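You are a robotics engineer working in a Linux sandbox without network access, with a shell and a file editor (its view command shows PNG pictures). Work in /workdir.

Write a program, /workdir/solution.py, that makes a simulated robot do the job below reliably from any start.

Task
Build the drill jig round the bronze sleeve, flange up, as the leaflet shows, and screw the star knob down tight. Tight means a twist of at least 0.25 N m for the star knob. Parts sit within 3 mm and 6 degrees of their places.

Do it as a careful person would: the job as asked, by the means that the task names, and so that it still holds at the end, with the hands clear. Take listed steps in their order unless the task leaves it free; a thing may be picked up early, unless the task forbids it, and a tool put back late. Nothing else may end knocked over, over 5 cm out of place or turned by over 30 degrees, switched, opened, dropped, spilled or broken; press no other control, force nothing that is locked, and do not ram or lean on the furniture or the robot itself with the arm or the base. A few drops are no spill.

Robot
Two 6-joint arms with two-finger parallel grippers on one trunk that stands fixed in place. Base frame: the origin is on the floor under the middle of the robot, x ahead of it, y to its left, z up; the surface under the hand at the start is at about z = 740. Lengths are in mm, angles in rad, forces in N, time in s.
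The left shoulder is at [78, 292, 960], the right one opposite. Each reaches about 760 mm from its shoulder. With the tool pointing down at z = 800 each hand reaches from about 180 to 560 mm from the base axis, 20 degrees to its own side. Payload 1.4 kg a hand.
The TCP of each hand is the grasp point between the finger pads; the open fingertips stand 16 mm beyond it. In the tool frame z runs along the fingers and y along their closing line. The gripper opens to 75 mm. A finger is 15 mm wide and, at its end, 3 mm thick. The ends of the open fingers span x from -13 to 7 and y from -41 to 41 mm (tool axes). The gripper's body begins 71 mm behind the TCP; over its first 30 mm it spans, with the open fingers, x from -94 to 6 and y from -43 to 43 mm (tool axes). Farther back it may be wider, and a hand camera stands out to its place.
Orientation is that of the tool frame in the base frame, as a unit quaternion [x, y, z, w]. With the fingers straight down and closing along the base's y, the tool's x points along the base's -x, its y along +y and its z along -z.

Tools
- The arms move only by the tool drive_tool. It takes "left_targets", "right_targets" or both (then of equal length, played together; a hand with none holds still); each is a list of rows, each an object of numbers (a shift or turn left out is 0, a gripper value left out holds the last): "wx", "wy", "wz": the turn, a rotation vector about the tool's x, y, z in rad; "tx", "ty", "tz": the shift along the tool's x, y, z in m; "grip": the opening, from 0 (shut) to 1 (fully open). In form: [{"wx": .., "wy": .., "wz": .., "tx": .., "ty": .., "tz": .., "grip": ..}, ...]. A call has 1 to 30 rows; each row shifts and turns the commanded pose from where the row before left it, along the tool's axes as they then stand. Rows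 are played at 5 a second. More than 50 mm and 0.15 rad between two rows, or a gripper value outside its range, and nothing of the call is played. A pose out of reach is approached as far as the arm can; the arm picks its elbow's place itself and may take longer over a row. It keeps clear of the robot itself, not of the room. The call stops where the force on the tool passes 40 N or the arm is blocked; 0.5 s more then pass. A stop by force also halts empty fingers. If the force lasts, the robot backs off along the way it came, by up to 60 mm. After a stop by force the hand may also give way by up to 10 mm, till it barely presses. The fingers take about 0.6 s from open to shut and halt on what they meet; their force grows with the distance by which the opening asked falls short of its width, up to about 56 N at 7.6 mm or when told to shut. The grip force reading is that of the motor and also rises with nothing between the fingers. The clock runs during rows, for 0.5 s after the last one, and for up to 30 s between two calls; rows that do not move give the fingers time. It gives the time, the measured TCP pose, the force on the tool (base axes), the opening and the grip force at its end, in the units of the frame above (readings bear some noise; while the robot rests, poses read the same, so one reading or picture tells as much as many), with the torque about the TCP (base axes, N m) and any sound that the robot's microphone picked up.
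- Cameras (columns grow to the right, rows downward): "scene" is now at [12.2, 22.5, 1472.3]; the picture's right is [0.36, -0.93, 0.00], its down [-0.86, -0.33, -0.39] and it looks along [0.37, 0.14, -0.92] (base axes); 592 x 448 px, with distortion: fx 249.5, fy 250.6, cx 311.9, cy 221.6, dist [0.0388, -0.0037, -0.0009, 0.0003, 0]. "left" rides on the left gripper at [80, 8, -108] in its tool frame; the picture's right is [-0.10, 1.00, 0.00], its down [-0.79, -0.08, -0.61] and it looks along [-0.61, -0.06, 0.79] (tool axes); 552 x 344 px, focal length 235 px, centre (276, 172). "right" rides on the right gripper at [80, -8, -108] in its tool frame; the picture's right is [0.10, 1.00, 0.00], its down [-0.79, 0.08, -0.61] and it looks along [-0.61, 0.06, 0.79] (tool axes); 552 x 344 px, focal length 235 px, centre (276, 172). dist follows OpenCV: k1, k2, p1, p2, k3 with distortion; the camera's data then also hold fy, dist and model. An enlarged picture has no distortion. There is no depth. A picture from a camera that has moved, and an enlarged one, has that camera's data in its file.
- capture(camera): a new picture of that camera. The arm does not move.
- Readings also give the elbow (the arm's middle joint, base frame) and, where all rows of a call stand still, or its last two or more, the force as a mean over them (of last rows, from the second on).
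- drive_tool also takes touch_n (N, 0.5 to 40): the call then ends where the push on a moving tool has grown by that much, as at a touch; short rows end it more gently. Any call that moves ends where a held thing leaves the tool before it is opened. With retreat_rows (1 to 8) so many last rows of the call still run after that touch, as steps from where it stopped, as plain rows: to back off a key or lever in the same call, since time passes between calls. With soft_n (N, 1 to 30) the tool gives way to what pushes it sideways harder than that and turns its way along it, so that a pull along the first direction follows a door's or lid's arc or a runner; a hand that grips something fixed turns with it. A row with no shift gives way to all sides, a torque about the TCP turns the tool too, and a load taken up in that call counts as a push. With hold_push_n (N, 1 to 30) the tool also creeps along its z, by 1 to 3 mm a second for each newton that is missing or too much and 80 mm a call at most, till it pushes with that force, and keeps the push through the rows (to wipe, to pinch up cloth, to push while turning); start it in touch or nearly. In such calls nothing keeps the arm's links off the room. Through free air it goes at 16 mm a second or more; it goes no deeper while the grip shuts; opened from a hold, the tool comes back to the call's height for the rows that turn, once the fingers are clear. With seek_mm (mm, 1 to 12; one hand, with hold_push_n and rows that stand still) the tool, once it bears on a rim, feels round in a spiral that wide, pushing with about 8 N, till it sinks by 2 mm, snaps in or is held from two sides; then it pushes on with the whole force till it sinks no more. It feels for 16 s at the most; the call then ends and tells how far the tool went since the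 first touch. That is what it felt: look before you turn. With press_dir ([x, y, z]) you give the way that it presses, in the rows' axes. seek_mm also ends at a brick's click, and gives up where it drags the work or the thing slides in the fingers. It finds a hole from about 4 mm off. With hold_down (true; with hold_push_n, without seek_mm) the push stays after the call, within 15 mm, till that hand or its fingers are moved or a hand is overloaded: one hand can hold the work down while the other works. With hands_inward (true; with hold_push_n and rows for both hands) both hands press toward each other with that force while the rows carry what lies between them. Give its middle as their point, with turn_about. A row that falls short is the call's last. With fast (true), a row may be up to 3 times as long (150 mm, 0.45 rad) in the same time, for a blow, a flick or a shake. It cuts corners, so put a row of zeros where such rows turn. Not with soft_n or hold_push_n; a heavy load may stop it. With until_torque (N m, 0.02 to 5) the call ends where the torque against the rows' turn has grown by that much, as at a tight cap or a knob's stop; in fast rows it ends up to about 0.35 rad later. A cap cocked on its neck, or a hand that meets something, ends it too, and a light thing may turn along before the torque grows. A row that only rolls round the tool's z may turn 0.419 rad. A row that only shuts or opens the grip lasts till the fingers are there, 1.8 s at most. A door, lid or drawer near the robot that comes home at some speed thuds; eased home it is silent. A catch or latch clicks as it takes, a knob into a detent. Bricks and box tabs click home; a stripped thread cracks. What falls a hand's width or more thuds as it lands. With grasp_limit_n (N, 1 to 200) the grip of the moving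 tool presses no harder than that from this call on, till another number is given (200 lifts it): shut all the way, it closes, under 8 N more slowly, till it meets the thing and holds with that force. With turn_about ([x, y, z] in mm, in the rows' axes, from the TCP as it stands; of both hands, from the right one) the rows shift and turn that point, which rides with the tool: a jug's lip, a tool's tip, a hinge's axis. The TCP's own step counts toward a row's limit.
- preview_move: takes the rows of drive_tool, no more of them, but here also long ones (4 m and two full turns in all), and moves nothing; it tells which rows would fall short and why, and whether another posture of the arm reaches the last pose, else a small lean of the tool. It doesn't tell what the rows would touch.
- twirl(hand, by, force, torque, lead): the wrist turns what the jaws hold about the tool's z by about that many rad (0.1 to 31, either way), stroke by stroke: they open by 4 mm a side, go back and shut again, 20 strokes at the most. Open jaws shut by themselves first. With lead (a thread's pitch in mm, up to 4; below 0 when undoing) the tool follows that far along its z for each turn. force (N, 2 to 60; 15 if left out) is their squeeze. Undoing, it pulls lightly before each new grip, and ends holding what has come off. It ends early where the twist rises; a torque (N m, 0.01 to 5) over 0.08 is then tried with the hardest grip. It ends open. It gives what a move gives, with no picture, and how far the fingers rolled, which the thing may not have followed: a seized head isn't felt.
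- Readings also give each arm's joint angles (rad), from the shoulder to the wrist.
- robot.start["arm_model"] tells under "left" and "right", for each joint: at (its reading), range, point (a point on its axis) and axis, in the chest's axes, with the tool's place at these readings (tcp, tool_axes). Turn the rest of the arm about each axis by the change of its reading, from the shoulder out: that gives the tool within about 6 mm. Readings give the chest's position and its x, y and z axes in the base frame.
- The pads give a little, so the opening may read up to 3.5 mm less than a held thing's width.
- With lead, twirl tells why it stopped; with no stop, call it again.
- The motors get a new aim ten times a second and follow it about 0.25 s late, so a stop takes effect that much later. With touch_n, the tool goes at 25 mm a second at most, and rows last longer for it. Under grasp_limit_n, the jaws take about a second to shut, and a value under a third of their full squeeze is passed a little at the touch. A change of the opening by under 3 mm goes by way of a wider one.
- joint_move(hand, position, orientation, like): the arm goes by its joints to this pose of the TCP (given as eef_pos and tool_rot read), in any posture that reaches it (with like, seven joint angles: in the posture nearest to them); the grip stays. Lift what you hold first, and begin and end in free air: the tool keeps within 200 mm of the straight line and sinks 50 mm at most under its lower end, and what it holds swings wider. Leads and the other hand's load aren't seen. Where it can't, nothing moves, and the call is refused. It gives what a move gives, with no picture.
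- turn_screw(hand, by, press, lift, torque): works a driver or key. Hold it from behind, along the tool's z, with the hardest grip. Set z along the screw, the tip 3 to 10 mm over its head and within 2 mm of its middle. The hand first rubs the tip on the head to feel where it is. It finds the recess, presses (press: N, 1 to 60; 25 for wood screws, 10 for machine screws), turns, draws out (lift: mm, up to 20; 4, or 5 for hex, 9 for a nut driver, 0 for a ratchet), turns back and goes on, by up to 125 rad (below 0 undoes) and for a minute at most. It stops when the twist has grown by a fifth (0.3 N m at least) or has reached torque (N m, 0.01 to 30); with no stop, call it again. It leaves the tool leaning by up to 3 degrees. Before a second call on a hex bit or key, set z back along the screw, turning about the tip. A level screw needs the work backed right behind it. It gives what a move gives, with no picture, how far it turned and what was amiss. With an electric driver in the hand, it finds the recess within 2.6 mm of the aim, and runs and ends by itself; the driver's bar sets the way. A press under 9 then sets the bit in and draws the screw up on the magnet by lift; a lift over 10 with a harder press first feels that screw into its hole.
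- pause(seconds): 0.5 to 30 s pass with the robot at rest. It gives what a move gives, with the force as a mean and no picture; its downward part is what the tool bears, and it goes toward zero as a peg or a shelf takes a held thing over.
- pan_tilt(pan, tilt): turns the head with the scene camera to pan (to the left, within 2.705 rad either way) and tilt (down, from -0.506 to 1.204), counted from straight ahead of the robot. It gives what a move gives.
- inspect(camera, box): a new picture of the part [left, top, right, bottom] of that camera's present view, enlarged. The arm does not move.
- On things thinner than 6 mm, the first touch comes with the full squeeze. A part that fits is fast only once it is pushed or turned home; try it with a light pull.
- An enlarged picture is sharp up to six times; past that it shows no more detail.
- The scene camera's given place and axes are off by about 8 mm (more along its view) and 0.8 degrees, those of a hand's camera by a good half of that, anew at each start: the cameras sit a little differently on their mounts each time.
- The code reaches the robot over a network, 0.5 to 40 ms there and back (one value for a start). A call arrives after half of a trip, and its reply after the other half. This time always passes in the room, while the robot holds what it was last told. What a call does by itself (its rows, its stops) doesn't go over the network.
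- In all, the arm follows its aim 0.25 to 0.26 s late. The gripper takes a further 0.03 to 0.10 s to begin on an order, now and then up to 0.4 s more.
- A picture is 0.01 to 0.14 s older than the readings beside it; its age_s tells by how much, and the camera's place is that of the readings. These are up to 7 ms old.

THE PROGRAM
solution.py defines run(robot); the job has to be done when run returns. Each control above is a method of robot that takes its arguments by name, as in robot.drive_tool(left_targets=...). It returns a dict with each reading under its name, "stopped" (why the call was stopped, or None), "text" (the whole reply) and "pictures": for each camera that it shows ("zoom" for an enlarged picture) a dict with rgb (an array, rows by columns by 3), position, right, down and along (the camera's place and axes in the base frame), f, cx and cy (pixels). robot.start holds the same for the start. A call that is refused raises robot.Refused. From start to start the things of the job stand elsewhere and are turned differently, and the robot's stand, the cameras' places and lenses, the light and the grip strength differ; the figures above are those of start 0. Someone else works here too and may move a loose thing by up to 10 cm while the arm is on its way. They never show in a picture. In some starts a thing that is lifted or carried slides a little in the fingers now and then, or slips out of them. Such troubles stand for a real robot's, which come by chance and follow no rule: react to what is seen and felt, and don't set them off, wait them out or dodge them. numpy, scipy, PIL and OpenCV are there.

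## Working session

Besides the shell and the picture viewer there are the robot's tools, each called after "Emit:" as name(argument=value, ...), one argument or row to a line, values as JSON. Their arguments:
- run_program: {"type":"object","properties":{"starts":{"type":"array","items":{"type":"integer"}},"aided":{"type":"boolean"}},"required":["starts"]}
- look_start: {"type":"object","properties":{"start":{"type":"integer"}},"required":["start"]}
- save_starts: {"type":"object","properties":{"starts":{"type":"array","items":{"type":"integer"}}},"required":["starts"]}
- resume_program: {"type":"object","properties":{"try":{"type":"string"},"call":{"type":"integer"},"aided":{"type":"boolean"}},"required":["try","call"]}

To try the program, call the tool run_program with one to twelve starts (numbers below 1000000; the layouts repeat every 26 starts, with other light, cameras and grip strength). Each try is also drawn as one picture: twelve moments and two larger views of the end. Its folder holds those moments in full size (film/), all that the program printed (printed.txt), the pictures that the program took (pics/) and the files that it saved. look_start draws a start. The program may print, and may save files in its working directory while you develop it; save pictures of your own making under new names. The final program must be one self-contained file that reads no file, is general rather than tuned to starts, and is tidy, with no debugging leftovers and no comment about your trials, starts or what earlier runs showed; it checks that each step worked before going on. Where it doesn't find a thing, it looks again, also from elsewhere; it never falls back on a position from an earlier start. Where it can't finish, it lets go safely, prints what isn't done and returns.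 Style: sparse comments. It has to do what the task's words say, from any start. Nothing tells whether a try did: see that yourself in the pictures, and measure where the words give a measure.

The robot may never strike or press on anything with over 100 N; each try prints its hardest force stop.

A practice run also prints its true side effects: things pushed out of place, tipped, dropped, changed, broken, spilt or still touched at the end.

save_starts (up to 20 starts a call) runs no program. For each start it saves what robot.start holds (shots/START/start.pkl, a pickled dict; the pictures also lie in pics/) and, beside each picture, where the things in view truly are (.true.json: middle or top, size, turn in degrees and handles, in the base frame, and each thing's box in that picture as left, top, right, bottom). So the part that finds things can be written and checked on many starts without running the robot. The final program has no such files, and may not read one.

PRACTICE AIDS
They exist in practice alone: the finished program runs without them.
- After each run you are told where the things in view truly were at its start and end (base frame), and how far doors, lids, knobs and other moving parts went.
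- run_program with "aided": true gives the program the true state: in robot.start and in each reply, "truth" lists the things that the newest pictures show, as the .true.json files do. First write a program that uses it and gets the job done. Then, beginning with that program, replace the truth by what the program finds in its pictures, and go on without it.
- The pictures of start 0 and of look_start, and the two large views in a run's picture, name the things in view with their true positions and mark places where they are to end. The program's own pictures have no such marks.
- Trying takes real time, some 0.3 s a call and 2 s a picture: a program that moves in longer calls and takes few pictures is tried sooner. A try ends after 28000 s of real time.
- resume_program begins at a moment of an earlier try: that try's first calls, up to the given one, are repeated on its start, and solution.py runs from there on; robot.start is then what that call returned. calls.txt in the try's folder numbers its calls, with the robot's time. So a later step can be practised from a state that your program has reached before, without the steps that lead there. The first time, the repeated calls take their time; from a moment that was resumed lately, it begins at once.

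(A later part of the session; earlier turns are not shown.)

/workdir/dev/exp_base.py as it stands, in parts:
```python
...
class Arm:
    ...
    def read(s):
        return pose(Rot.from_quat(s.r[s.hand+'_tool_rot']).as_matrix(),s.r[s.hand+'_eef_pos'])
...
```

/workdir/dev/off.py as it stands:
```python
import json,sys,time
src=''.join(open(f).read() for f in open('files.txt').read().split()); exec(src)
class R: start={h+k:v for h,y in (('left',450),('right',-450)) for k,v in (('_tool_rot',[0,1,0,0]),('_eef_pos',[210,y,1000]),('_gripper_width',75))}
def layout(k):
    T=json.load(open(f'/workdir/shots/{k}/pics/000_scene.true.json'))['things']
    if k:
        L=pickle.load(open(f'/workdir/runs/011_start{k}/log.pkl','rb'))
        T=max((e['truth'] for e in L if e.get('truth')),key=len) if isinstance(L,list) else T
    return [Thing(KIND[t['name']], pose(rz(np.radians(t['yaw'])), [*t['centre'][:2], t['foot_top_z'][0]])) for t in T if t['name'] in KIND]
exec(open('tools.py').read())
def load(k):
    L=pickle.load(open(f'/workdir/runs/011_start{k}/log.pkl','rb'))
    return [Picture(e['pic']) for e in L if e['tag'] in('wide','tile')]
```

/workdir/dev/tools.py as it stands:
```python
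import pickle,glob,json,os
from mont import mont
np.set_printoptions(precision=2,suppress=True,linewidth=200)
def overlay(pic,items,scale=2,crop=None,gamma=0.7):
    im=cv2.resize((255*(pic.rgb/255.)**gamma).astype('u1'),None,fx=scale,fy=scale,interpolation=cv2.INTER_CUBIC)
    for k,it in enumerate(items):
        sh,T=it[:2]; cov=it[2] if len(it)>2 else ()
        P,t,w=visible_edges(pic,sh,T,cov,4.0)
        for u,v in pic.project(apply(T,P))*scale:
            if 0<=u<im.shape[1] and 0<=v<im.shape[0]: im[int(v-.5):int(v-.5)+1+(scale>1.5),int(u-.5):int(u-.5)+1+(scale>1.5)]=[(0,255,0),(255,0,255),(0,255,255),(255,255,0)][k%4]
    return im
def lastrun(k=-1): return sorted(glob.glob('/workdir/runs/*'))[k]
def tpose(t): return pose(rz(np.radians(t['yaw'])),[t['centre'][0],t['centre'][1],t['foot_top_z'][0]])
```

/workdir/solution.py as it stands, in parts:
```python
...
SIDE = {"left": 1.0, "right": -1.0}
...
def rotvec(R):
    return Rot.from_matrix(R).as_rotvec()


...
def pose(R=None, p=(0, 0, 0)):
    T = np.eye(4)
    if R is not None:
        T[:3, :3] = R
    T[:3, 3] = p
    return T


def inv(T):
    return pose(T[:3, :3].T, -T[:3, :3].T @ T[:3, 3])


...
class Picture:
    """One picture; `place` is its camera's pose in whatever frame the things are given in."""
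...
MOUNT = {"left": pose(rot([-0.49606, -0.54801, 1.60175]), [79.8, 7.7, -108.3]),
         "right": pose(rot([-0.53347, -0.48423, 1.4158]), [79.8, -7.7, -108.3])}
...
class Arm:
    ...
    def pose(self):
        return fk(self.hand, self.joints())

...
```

View /workdir/pics/a.png

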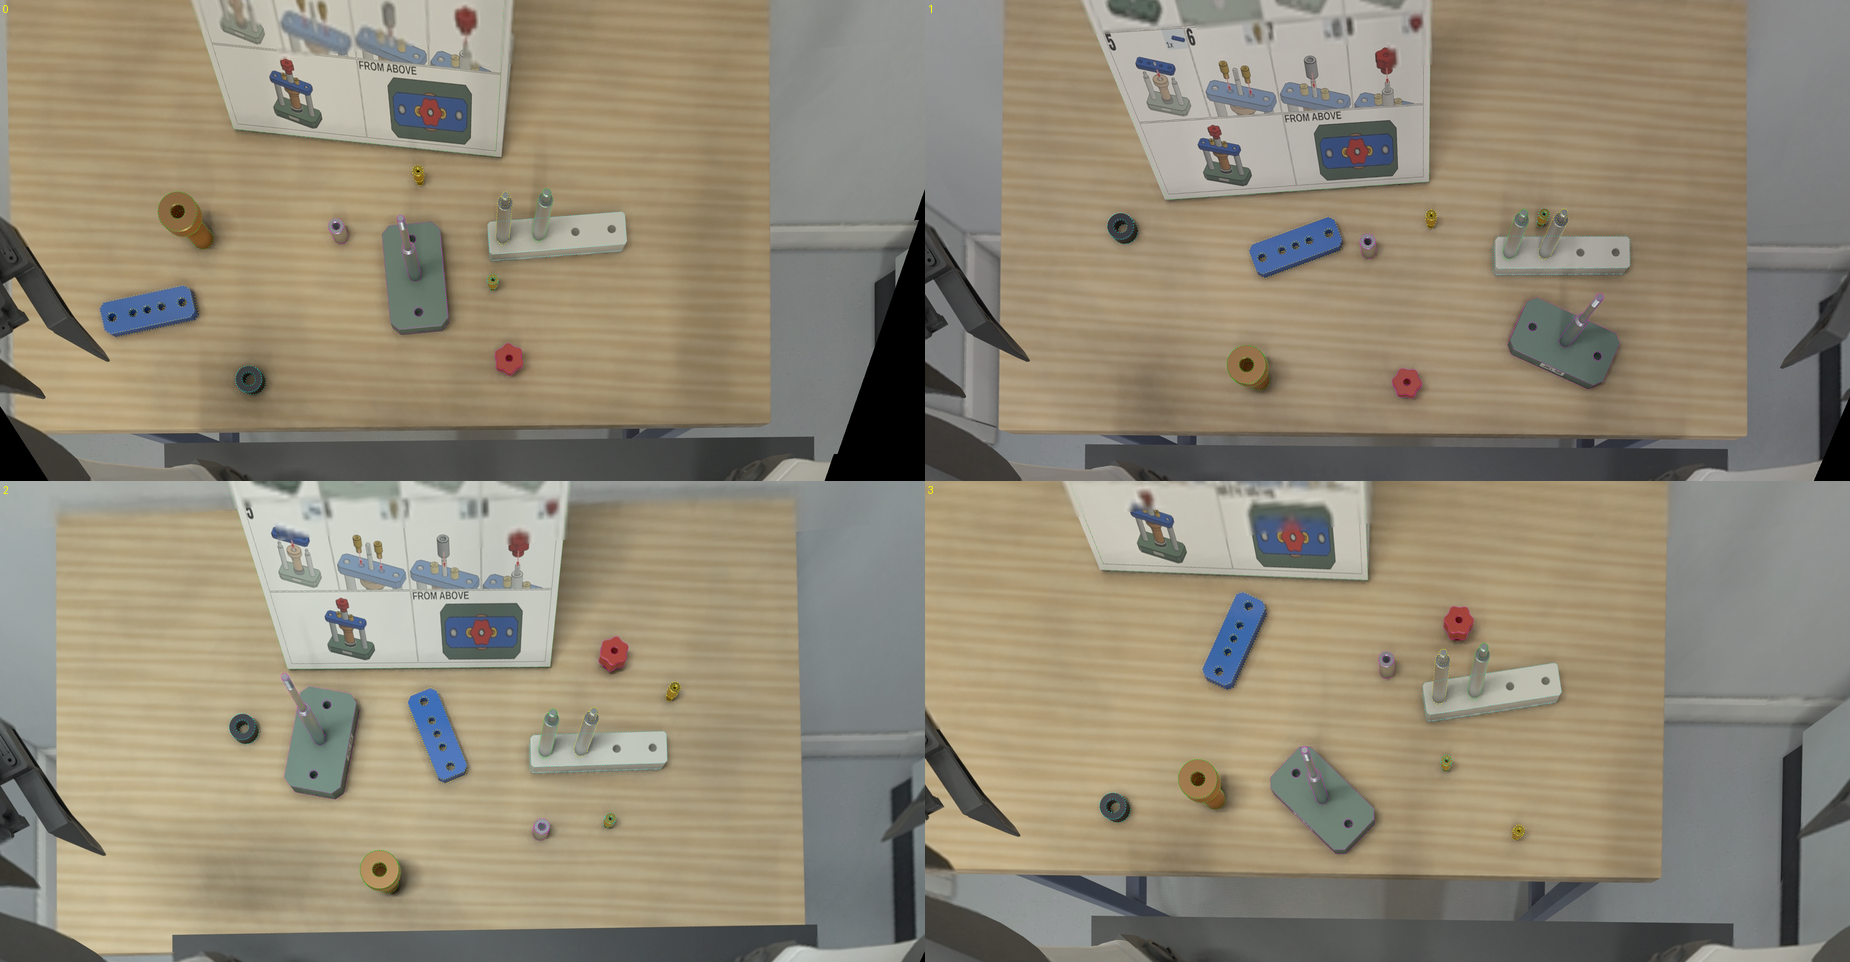

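```bash
cd /workdir/dev; grep -n -B3 -A14 "tile" ../runs/011_start1/solution.py | tail -50; head -30 ../runs/011_start1/calls.txt; python3 - <<'E'
import pickle,numpy as np
D,S=pickle.load(open('/workdir/runs/022_start0/stat.pkl','rb'))
np.set_printoptions(precision=2,suppress=True,linewidth=200)
D=np.array(D);S=np.array(S)
print(np.abs(D).mean(0),np.abs(D).max(0), np.percentile(np.linalg.norm(D[:,3:],axis=1),[50,90,99]))
for w in np.unique(S[:,1]): s=S[S[:,1]==w]; print(w,len(s),np.bincount(s[:,0].astype(int)),np.sqrt((s[:,2:5]**2).mean(0)))
E
```

```text
160-        for y in (-370,-80,210,500):
161-            uv=np.array([proj(p,[x+i*165,y+j*175,750])[0] for i in(-1,1) for j in (-1,1)])
162-            lo=np.maximum(uv.min(0),0); hi=np.minimum(uv.max(0),[592,448])
163:            a.snap('tile',[*lo,*hi],cam='scene')
164-    save()
1 1.1 s drive_tool
2 2.4 s drive_tool
3 2.4 s inspect
4 3.5 s drive_tool
5 3.5 s inspect
6 4.7 s drive_tool
7 4.7 s inspect
8 6.4 s drive_tool
9 7.9 s drive_tool
10 9.2 s drive_tool
11 9.2 s inspect
12 10.3 s drive_tool
13 10.3 s inspect
14 11.4 s drive_tool
15 11.4 s inspect
16 13.1 s drive_tool
17 14.3 s pan_tilt
18 14.3 s inspect
19 14.3 s capture
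20 14.3 s inspect
21 14.3 s inspect
22 14.3 s inspect
23 14.3 s inspect
24 14.4 s inspect
25 14.4 s inspect
26 14.4 s inspect
27 14.4 s inspect
[0.   0.   0.   0.81 0.45 0.15] [0.   0.   0.   1.78 1.02 0.65] [1.07 1.42 1.75]
0.6 28 [4 2 9 3 1 1 8] [1.02 1.05 2.71]
0.8 12 [5 3 1 1 0 1 1] [0.48 0.44 1.12]
0.9 8 [2 2 2 0 0 1 1] [0.51 0.3  0.8 ]
1.5 11 [6 5] [0.6  0.75 1.4 ]
2.0 7 [3 4] [0.84 0.74 1.41]
3.0 14 [8 4 2] [0.73 0.73 2.34]
```

```bash
cd /workdir/dev; sed -n 145,163p ../runs/011_start1/solution.py; cat > t.py <<'E'
exec(open('off.py').read())
for k in range(0,13):
    s=pickle.load(open(f'/workdir/shots/{k}/start.pkl','rb')); out=[]
    for h in SIDE:
        p=Picture(s['pictures'][h]); T=pose(Rot.from_quat(s[h+'_tool_rot']).as_matrix(),s[h+'_eef_pos']); D=inv(MOUNT[h])@inv(T)@p.place
        out.append('%s %s %s f%.1f %s'%(h,D[:3,3],np.degrees(rotvec(D[:3,:3])),p.f,p.centre))
    sc=s['pictures']['scene']; print(k,*out, sc['f'],sc['cx'],sc['cy'],sc['dist'],sc['rgb'].shape)
D,S=pickle.load(open('/workdir/runs/022_start0/stat.pkl','rb')); print(np.array(D)[5:60,3:].T)
E
python3 t.py
```

```text
    for t in robot.start['truth'] if isinstance(robot.start['truth'],list) else robot.start['truth']['things']:
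        T.setdefault(t['name'],[]).append(t)
    return T
def save(): pickle.dump(LOG,open('log.pkl','wb'))
def run(robot):
    A={h:Arm(robot,h) for h in SIDE}
    for h,a in A.items():
        a.line(pose(tool_axes(0.0,0.0),[290,300*SIDE[h],970]))
        for g in (.25,.6,1):
            a.rows([a.cmd]*2,grip=g); a.snap('fingers',[176,115,376,240])
        a.line(pose(tool_axes(0.5*SIDE[h],0.1),[210,450*SIDE[h],1000]))
    robot.pan_tilt(pan=0.1,tilt=1.0)
    p=a.snap('wide',[10,10,582,438],cam='scene')
    p=a.snap('raw',cam='scene')
    for x in (330,610):
        for y in (-370,-80,210,500):
            uv=np.array([proj(p,[x+i*165,y+j*175,750])[0] for i in(-1,1) for j in (-1,1)])
            lo=np.maximum(uv.min(0),0); hi=np.minimum(uv.max(0),[592,448])
            a.snap('tile',[*lo,*hi],cam='scene')
0 left [-0.71  1.1   0.56] [0.04 0.03 0.02] f234.7 [276. 172.] right [ 0.29 -0.29 -0.11] [ 0.06  0.06 -0.05] f234.7 [276. 172.] 249.5 311.9 221.6 [ 0.04 -0.   -0.    0.    0.  ] (448, 592, 3)
1 left [-0.3   0.95  0.66] [0.03 0.15 0.03] f234.7 [276. 172.] right [-0.25 -0.42 -0.23] [0.03 0.07 0.08] f234.7 [276. 172.] 265.1 311.9 221.6 [ 0.04 -0.   -0.    0.    0.  ] (448, 592, 3)
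2 left [ 0.76 -1.03 -0.32] [-0.04  0.06  0.02] f234.7 [276. 172.] right [-0.16  0.29  0.4 ] [-0.    0.06 -0.01] f234.7 [276. 172.] 253.7 311.9 221.6 [ 0.04 -0.   -0.    0.    0.  ] (448, 592, 3)
3 left [ 1.51 -0.77 -0.76] [-0.16 -0.03 -0.  ] f234.7 [276. 172.] right [-0.26  0.08  0.16] [-0.14 -0.05 -0.16] f234.7 [276. 172.] 306.0 311.9 221.6 [ 0.04 -0.   -0.    0.    0.  ] (448, 592, 3)
4 left [-1.32  0.05 -0.33] [ 0.04  0.01 -0.03] f234.7 [276. 172.] right [ 0.2   0.03 -0.12] [-0.05 -0.05  0.  ] f234.7 [276. 172.] 272.8 311.9 221.6 [ 0.04 -0.   -0.    0.    0.  ] (448, 592, 3)
5 left [-1.25  0.24  0.23] [-0.05 -0.03 -0.02] f234.7 [276. 172.] right [ 0.22 -0.33 -0.25] [-0.07 -0.06  0.03] f234.7 [276. 172.] 228.2 311.9 221.6 [ 0.04 -0.   -0.    0.    0.  ] (448, 592, 3)
6 left [ 1.19 -0.63 -0.3 ] [-0.04  0.07 -0.1 ] f234.7 [276. 172.] right [-0.33 -0.11  0.31] [-0.07  0.08 -0.14] f234.7 [276. 172.] 227.3 311.9 221.6 [ 0.04 -0.   -0.    0.    0.  ] (448, 592, 3)
7 left [-0.98 -0.73 -0.81] [-0.02  0.02  0.03] f234.7 [276. 172.] right [ 0.31  0.22 -0.23] [ 0.07 -0.04  0.05] f234.7 [276. 172.] 242.5 311.9 221.6 [ 0.04 -0.   -0.    0.    0.  ] (448, 592, 3)
8 left [-0.46 -0.57 -0.64] [ 0.03 -0.    0.07] f234.7 [276. 172.] right [-0.04  0.16  0.37] [ 0.03  0.1  -0.03] f234.7 [276. 172.] 222.4 311.9 221.6 [ 0.04 -0.   -0.    0.    0.  ] (448, 592, 3)
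9 left [0.12 0.76 0.86] [-0.02 -0.03 -0.02] f234.7 [276. 172.] right [-0.14 -0.65 -0.56] [-0.04 -0.05 -0.09] f234.7 [276. 172.] 234.7 311.9 221.6 [ 0.04 -0.   -0.    0.    0.  ] (448, 592, 3)
10 left [0.59 0.45 0.44] [-0.14  0.06  0.03] f234.7 [276. 172.] right [-0.31 -0.06 -0.2 ] [-0.1   0.04 -0.04] f234.7 [276. 172.] 233.9 311.9 221.6 [ 0.04 -0.   -0.    0.    0.  ] (448, 592, 3)
11 left [-0.57  0.43  0.16] [ 0.11  0.01 -0.02] f234.7 [276. 172.] right [-0.02 -0.29 -0.19] [ 0.03  0.07 -0.1 ] f234.7 [276. 172.] 224.0 311.9 221.6 [ 0.04 -0.   -0.    0.    0.  ] (448, 592, 3)
12 left [0.3  0.93 0.44] [0.03 0.03 0.01] f234.7 [276. 172.] right [-0.44 -0.13 -0.44] [ 0.03  0.07 -0.08] f234.7 [276. 172.] 268.2 311.9 221.6 [ 0.04 -0.   -0.    0.    0.  ] (448, 592, 3)
[[ 1.14  0.75  1.4   1.08  1.16  1.2   1.03  0.78  0.78  0.86  0.76  1.12  1.12  0.89  0.91  0.9   0.92  0.9   0.9   0.97  0.97  1.14  0.83  1.15  1.07  0.94  1.41  1.41  1.23  1.23  1.21  1.21
   1.29  1.29  1.01  1.01  1.15  1.15  1.28 -0.09 -0.65 -0.72 -0.21 -0.42 -0.32 -0.1  -0.45 -0.54 -0.31 -0.34 -0.25 -0.25 -0.38 -0.38 -0.44]
 [-0.71 -0.86 -0.73 -0.68 -0.86 -0.9  -0.79 -0.35 -0.35 -0.44 -0.57 -0.49 -0.49 -0.47 -0.46 -0.73 -0.71 -0.48 -0.48 -0.19 -0.19 -0.49 -0.16 -0.7  -0.51 -0.51 -0.54 -0.54 -0.53 -0.53 -0.71 -0.71
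  -0.62 -0.62 -0.76 -0.76 -0.48 -0.48 -0.53 -0.18  0.06  0.49  0.65  0.03 -0.09  0.24 -0.14  0.07  0.04  0.09  0.34  0.34  0.4   0.4   0.04]
 [ 0.05  0.22  0.12  0.11 -0.1  -0.29  0.16  0.04  0.04  0.13  0.13  0.28  0.28  0.28  0.29  0.21  0.21  0.22  0.22  0.19  0.19  0.03 -0.01 -0.15 -0.06 -0.01  0.07  0.07 -0.2  -0.2   0.28  0.28
   0.06  0.06 -0.02 -0.02  0.2   0.2   0.22  0.09  0.21  0.25  0.03  0.38  0.27 -0.11  0.13 -0.04 -0.17 -0.17 -0.01  0.    0.27  0.27 -0.07]]
```

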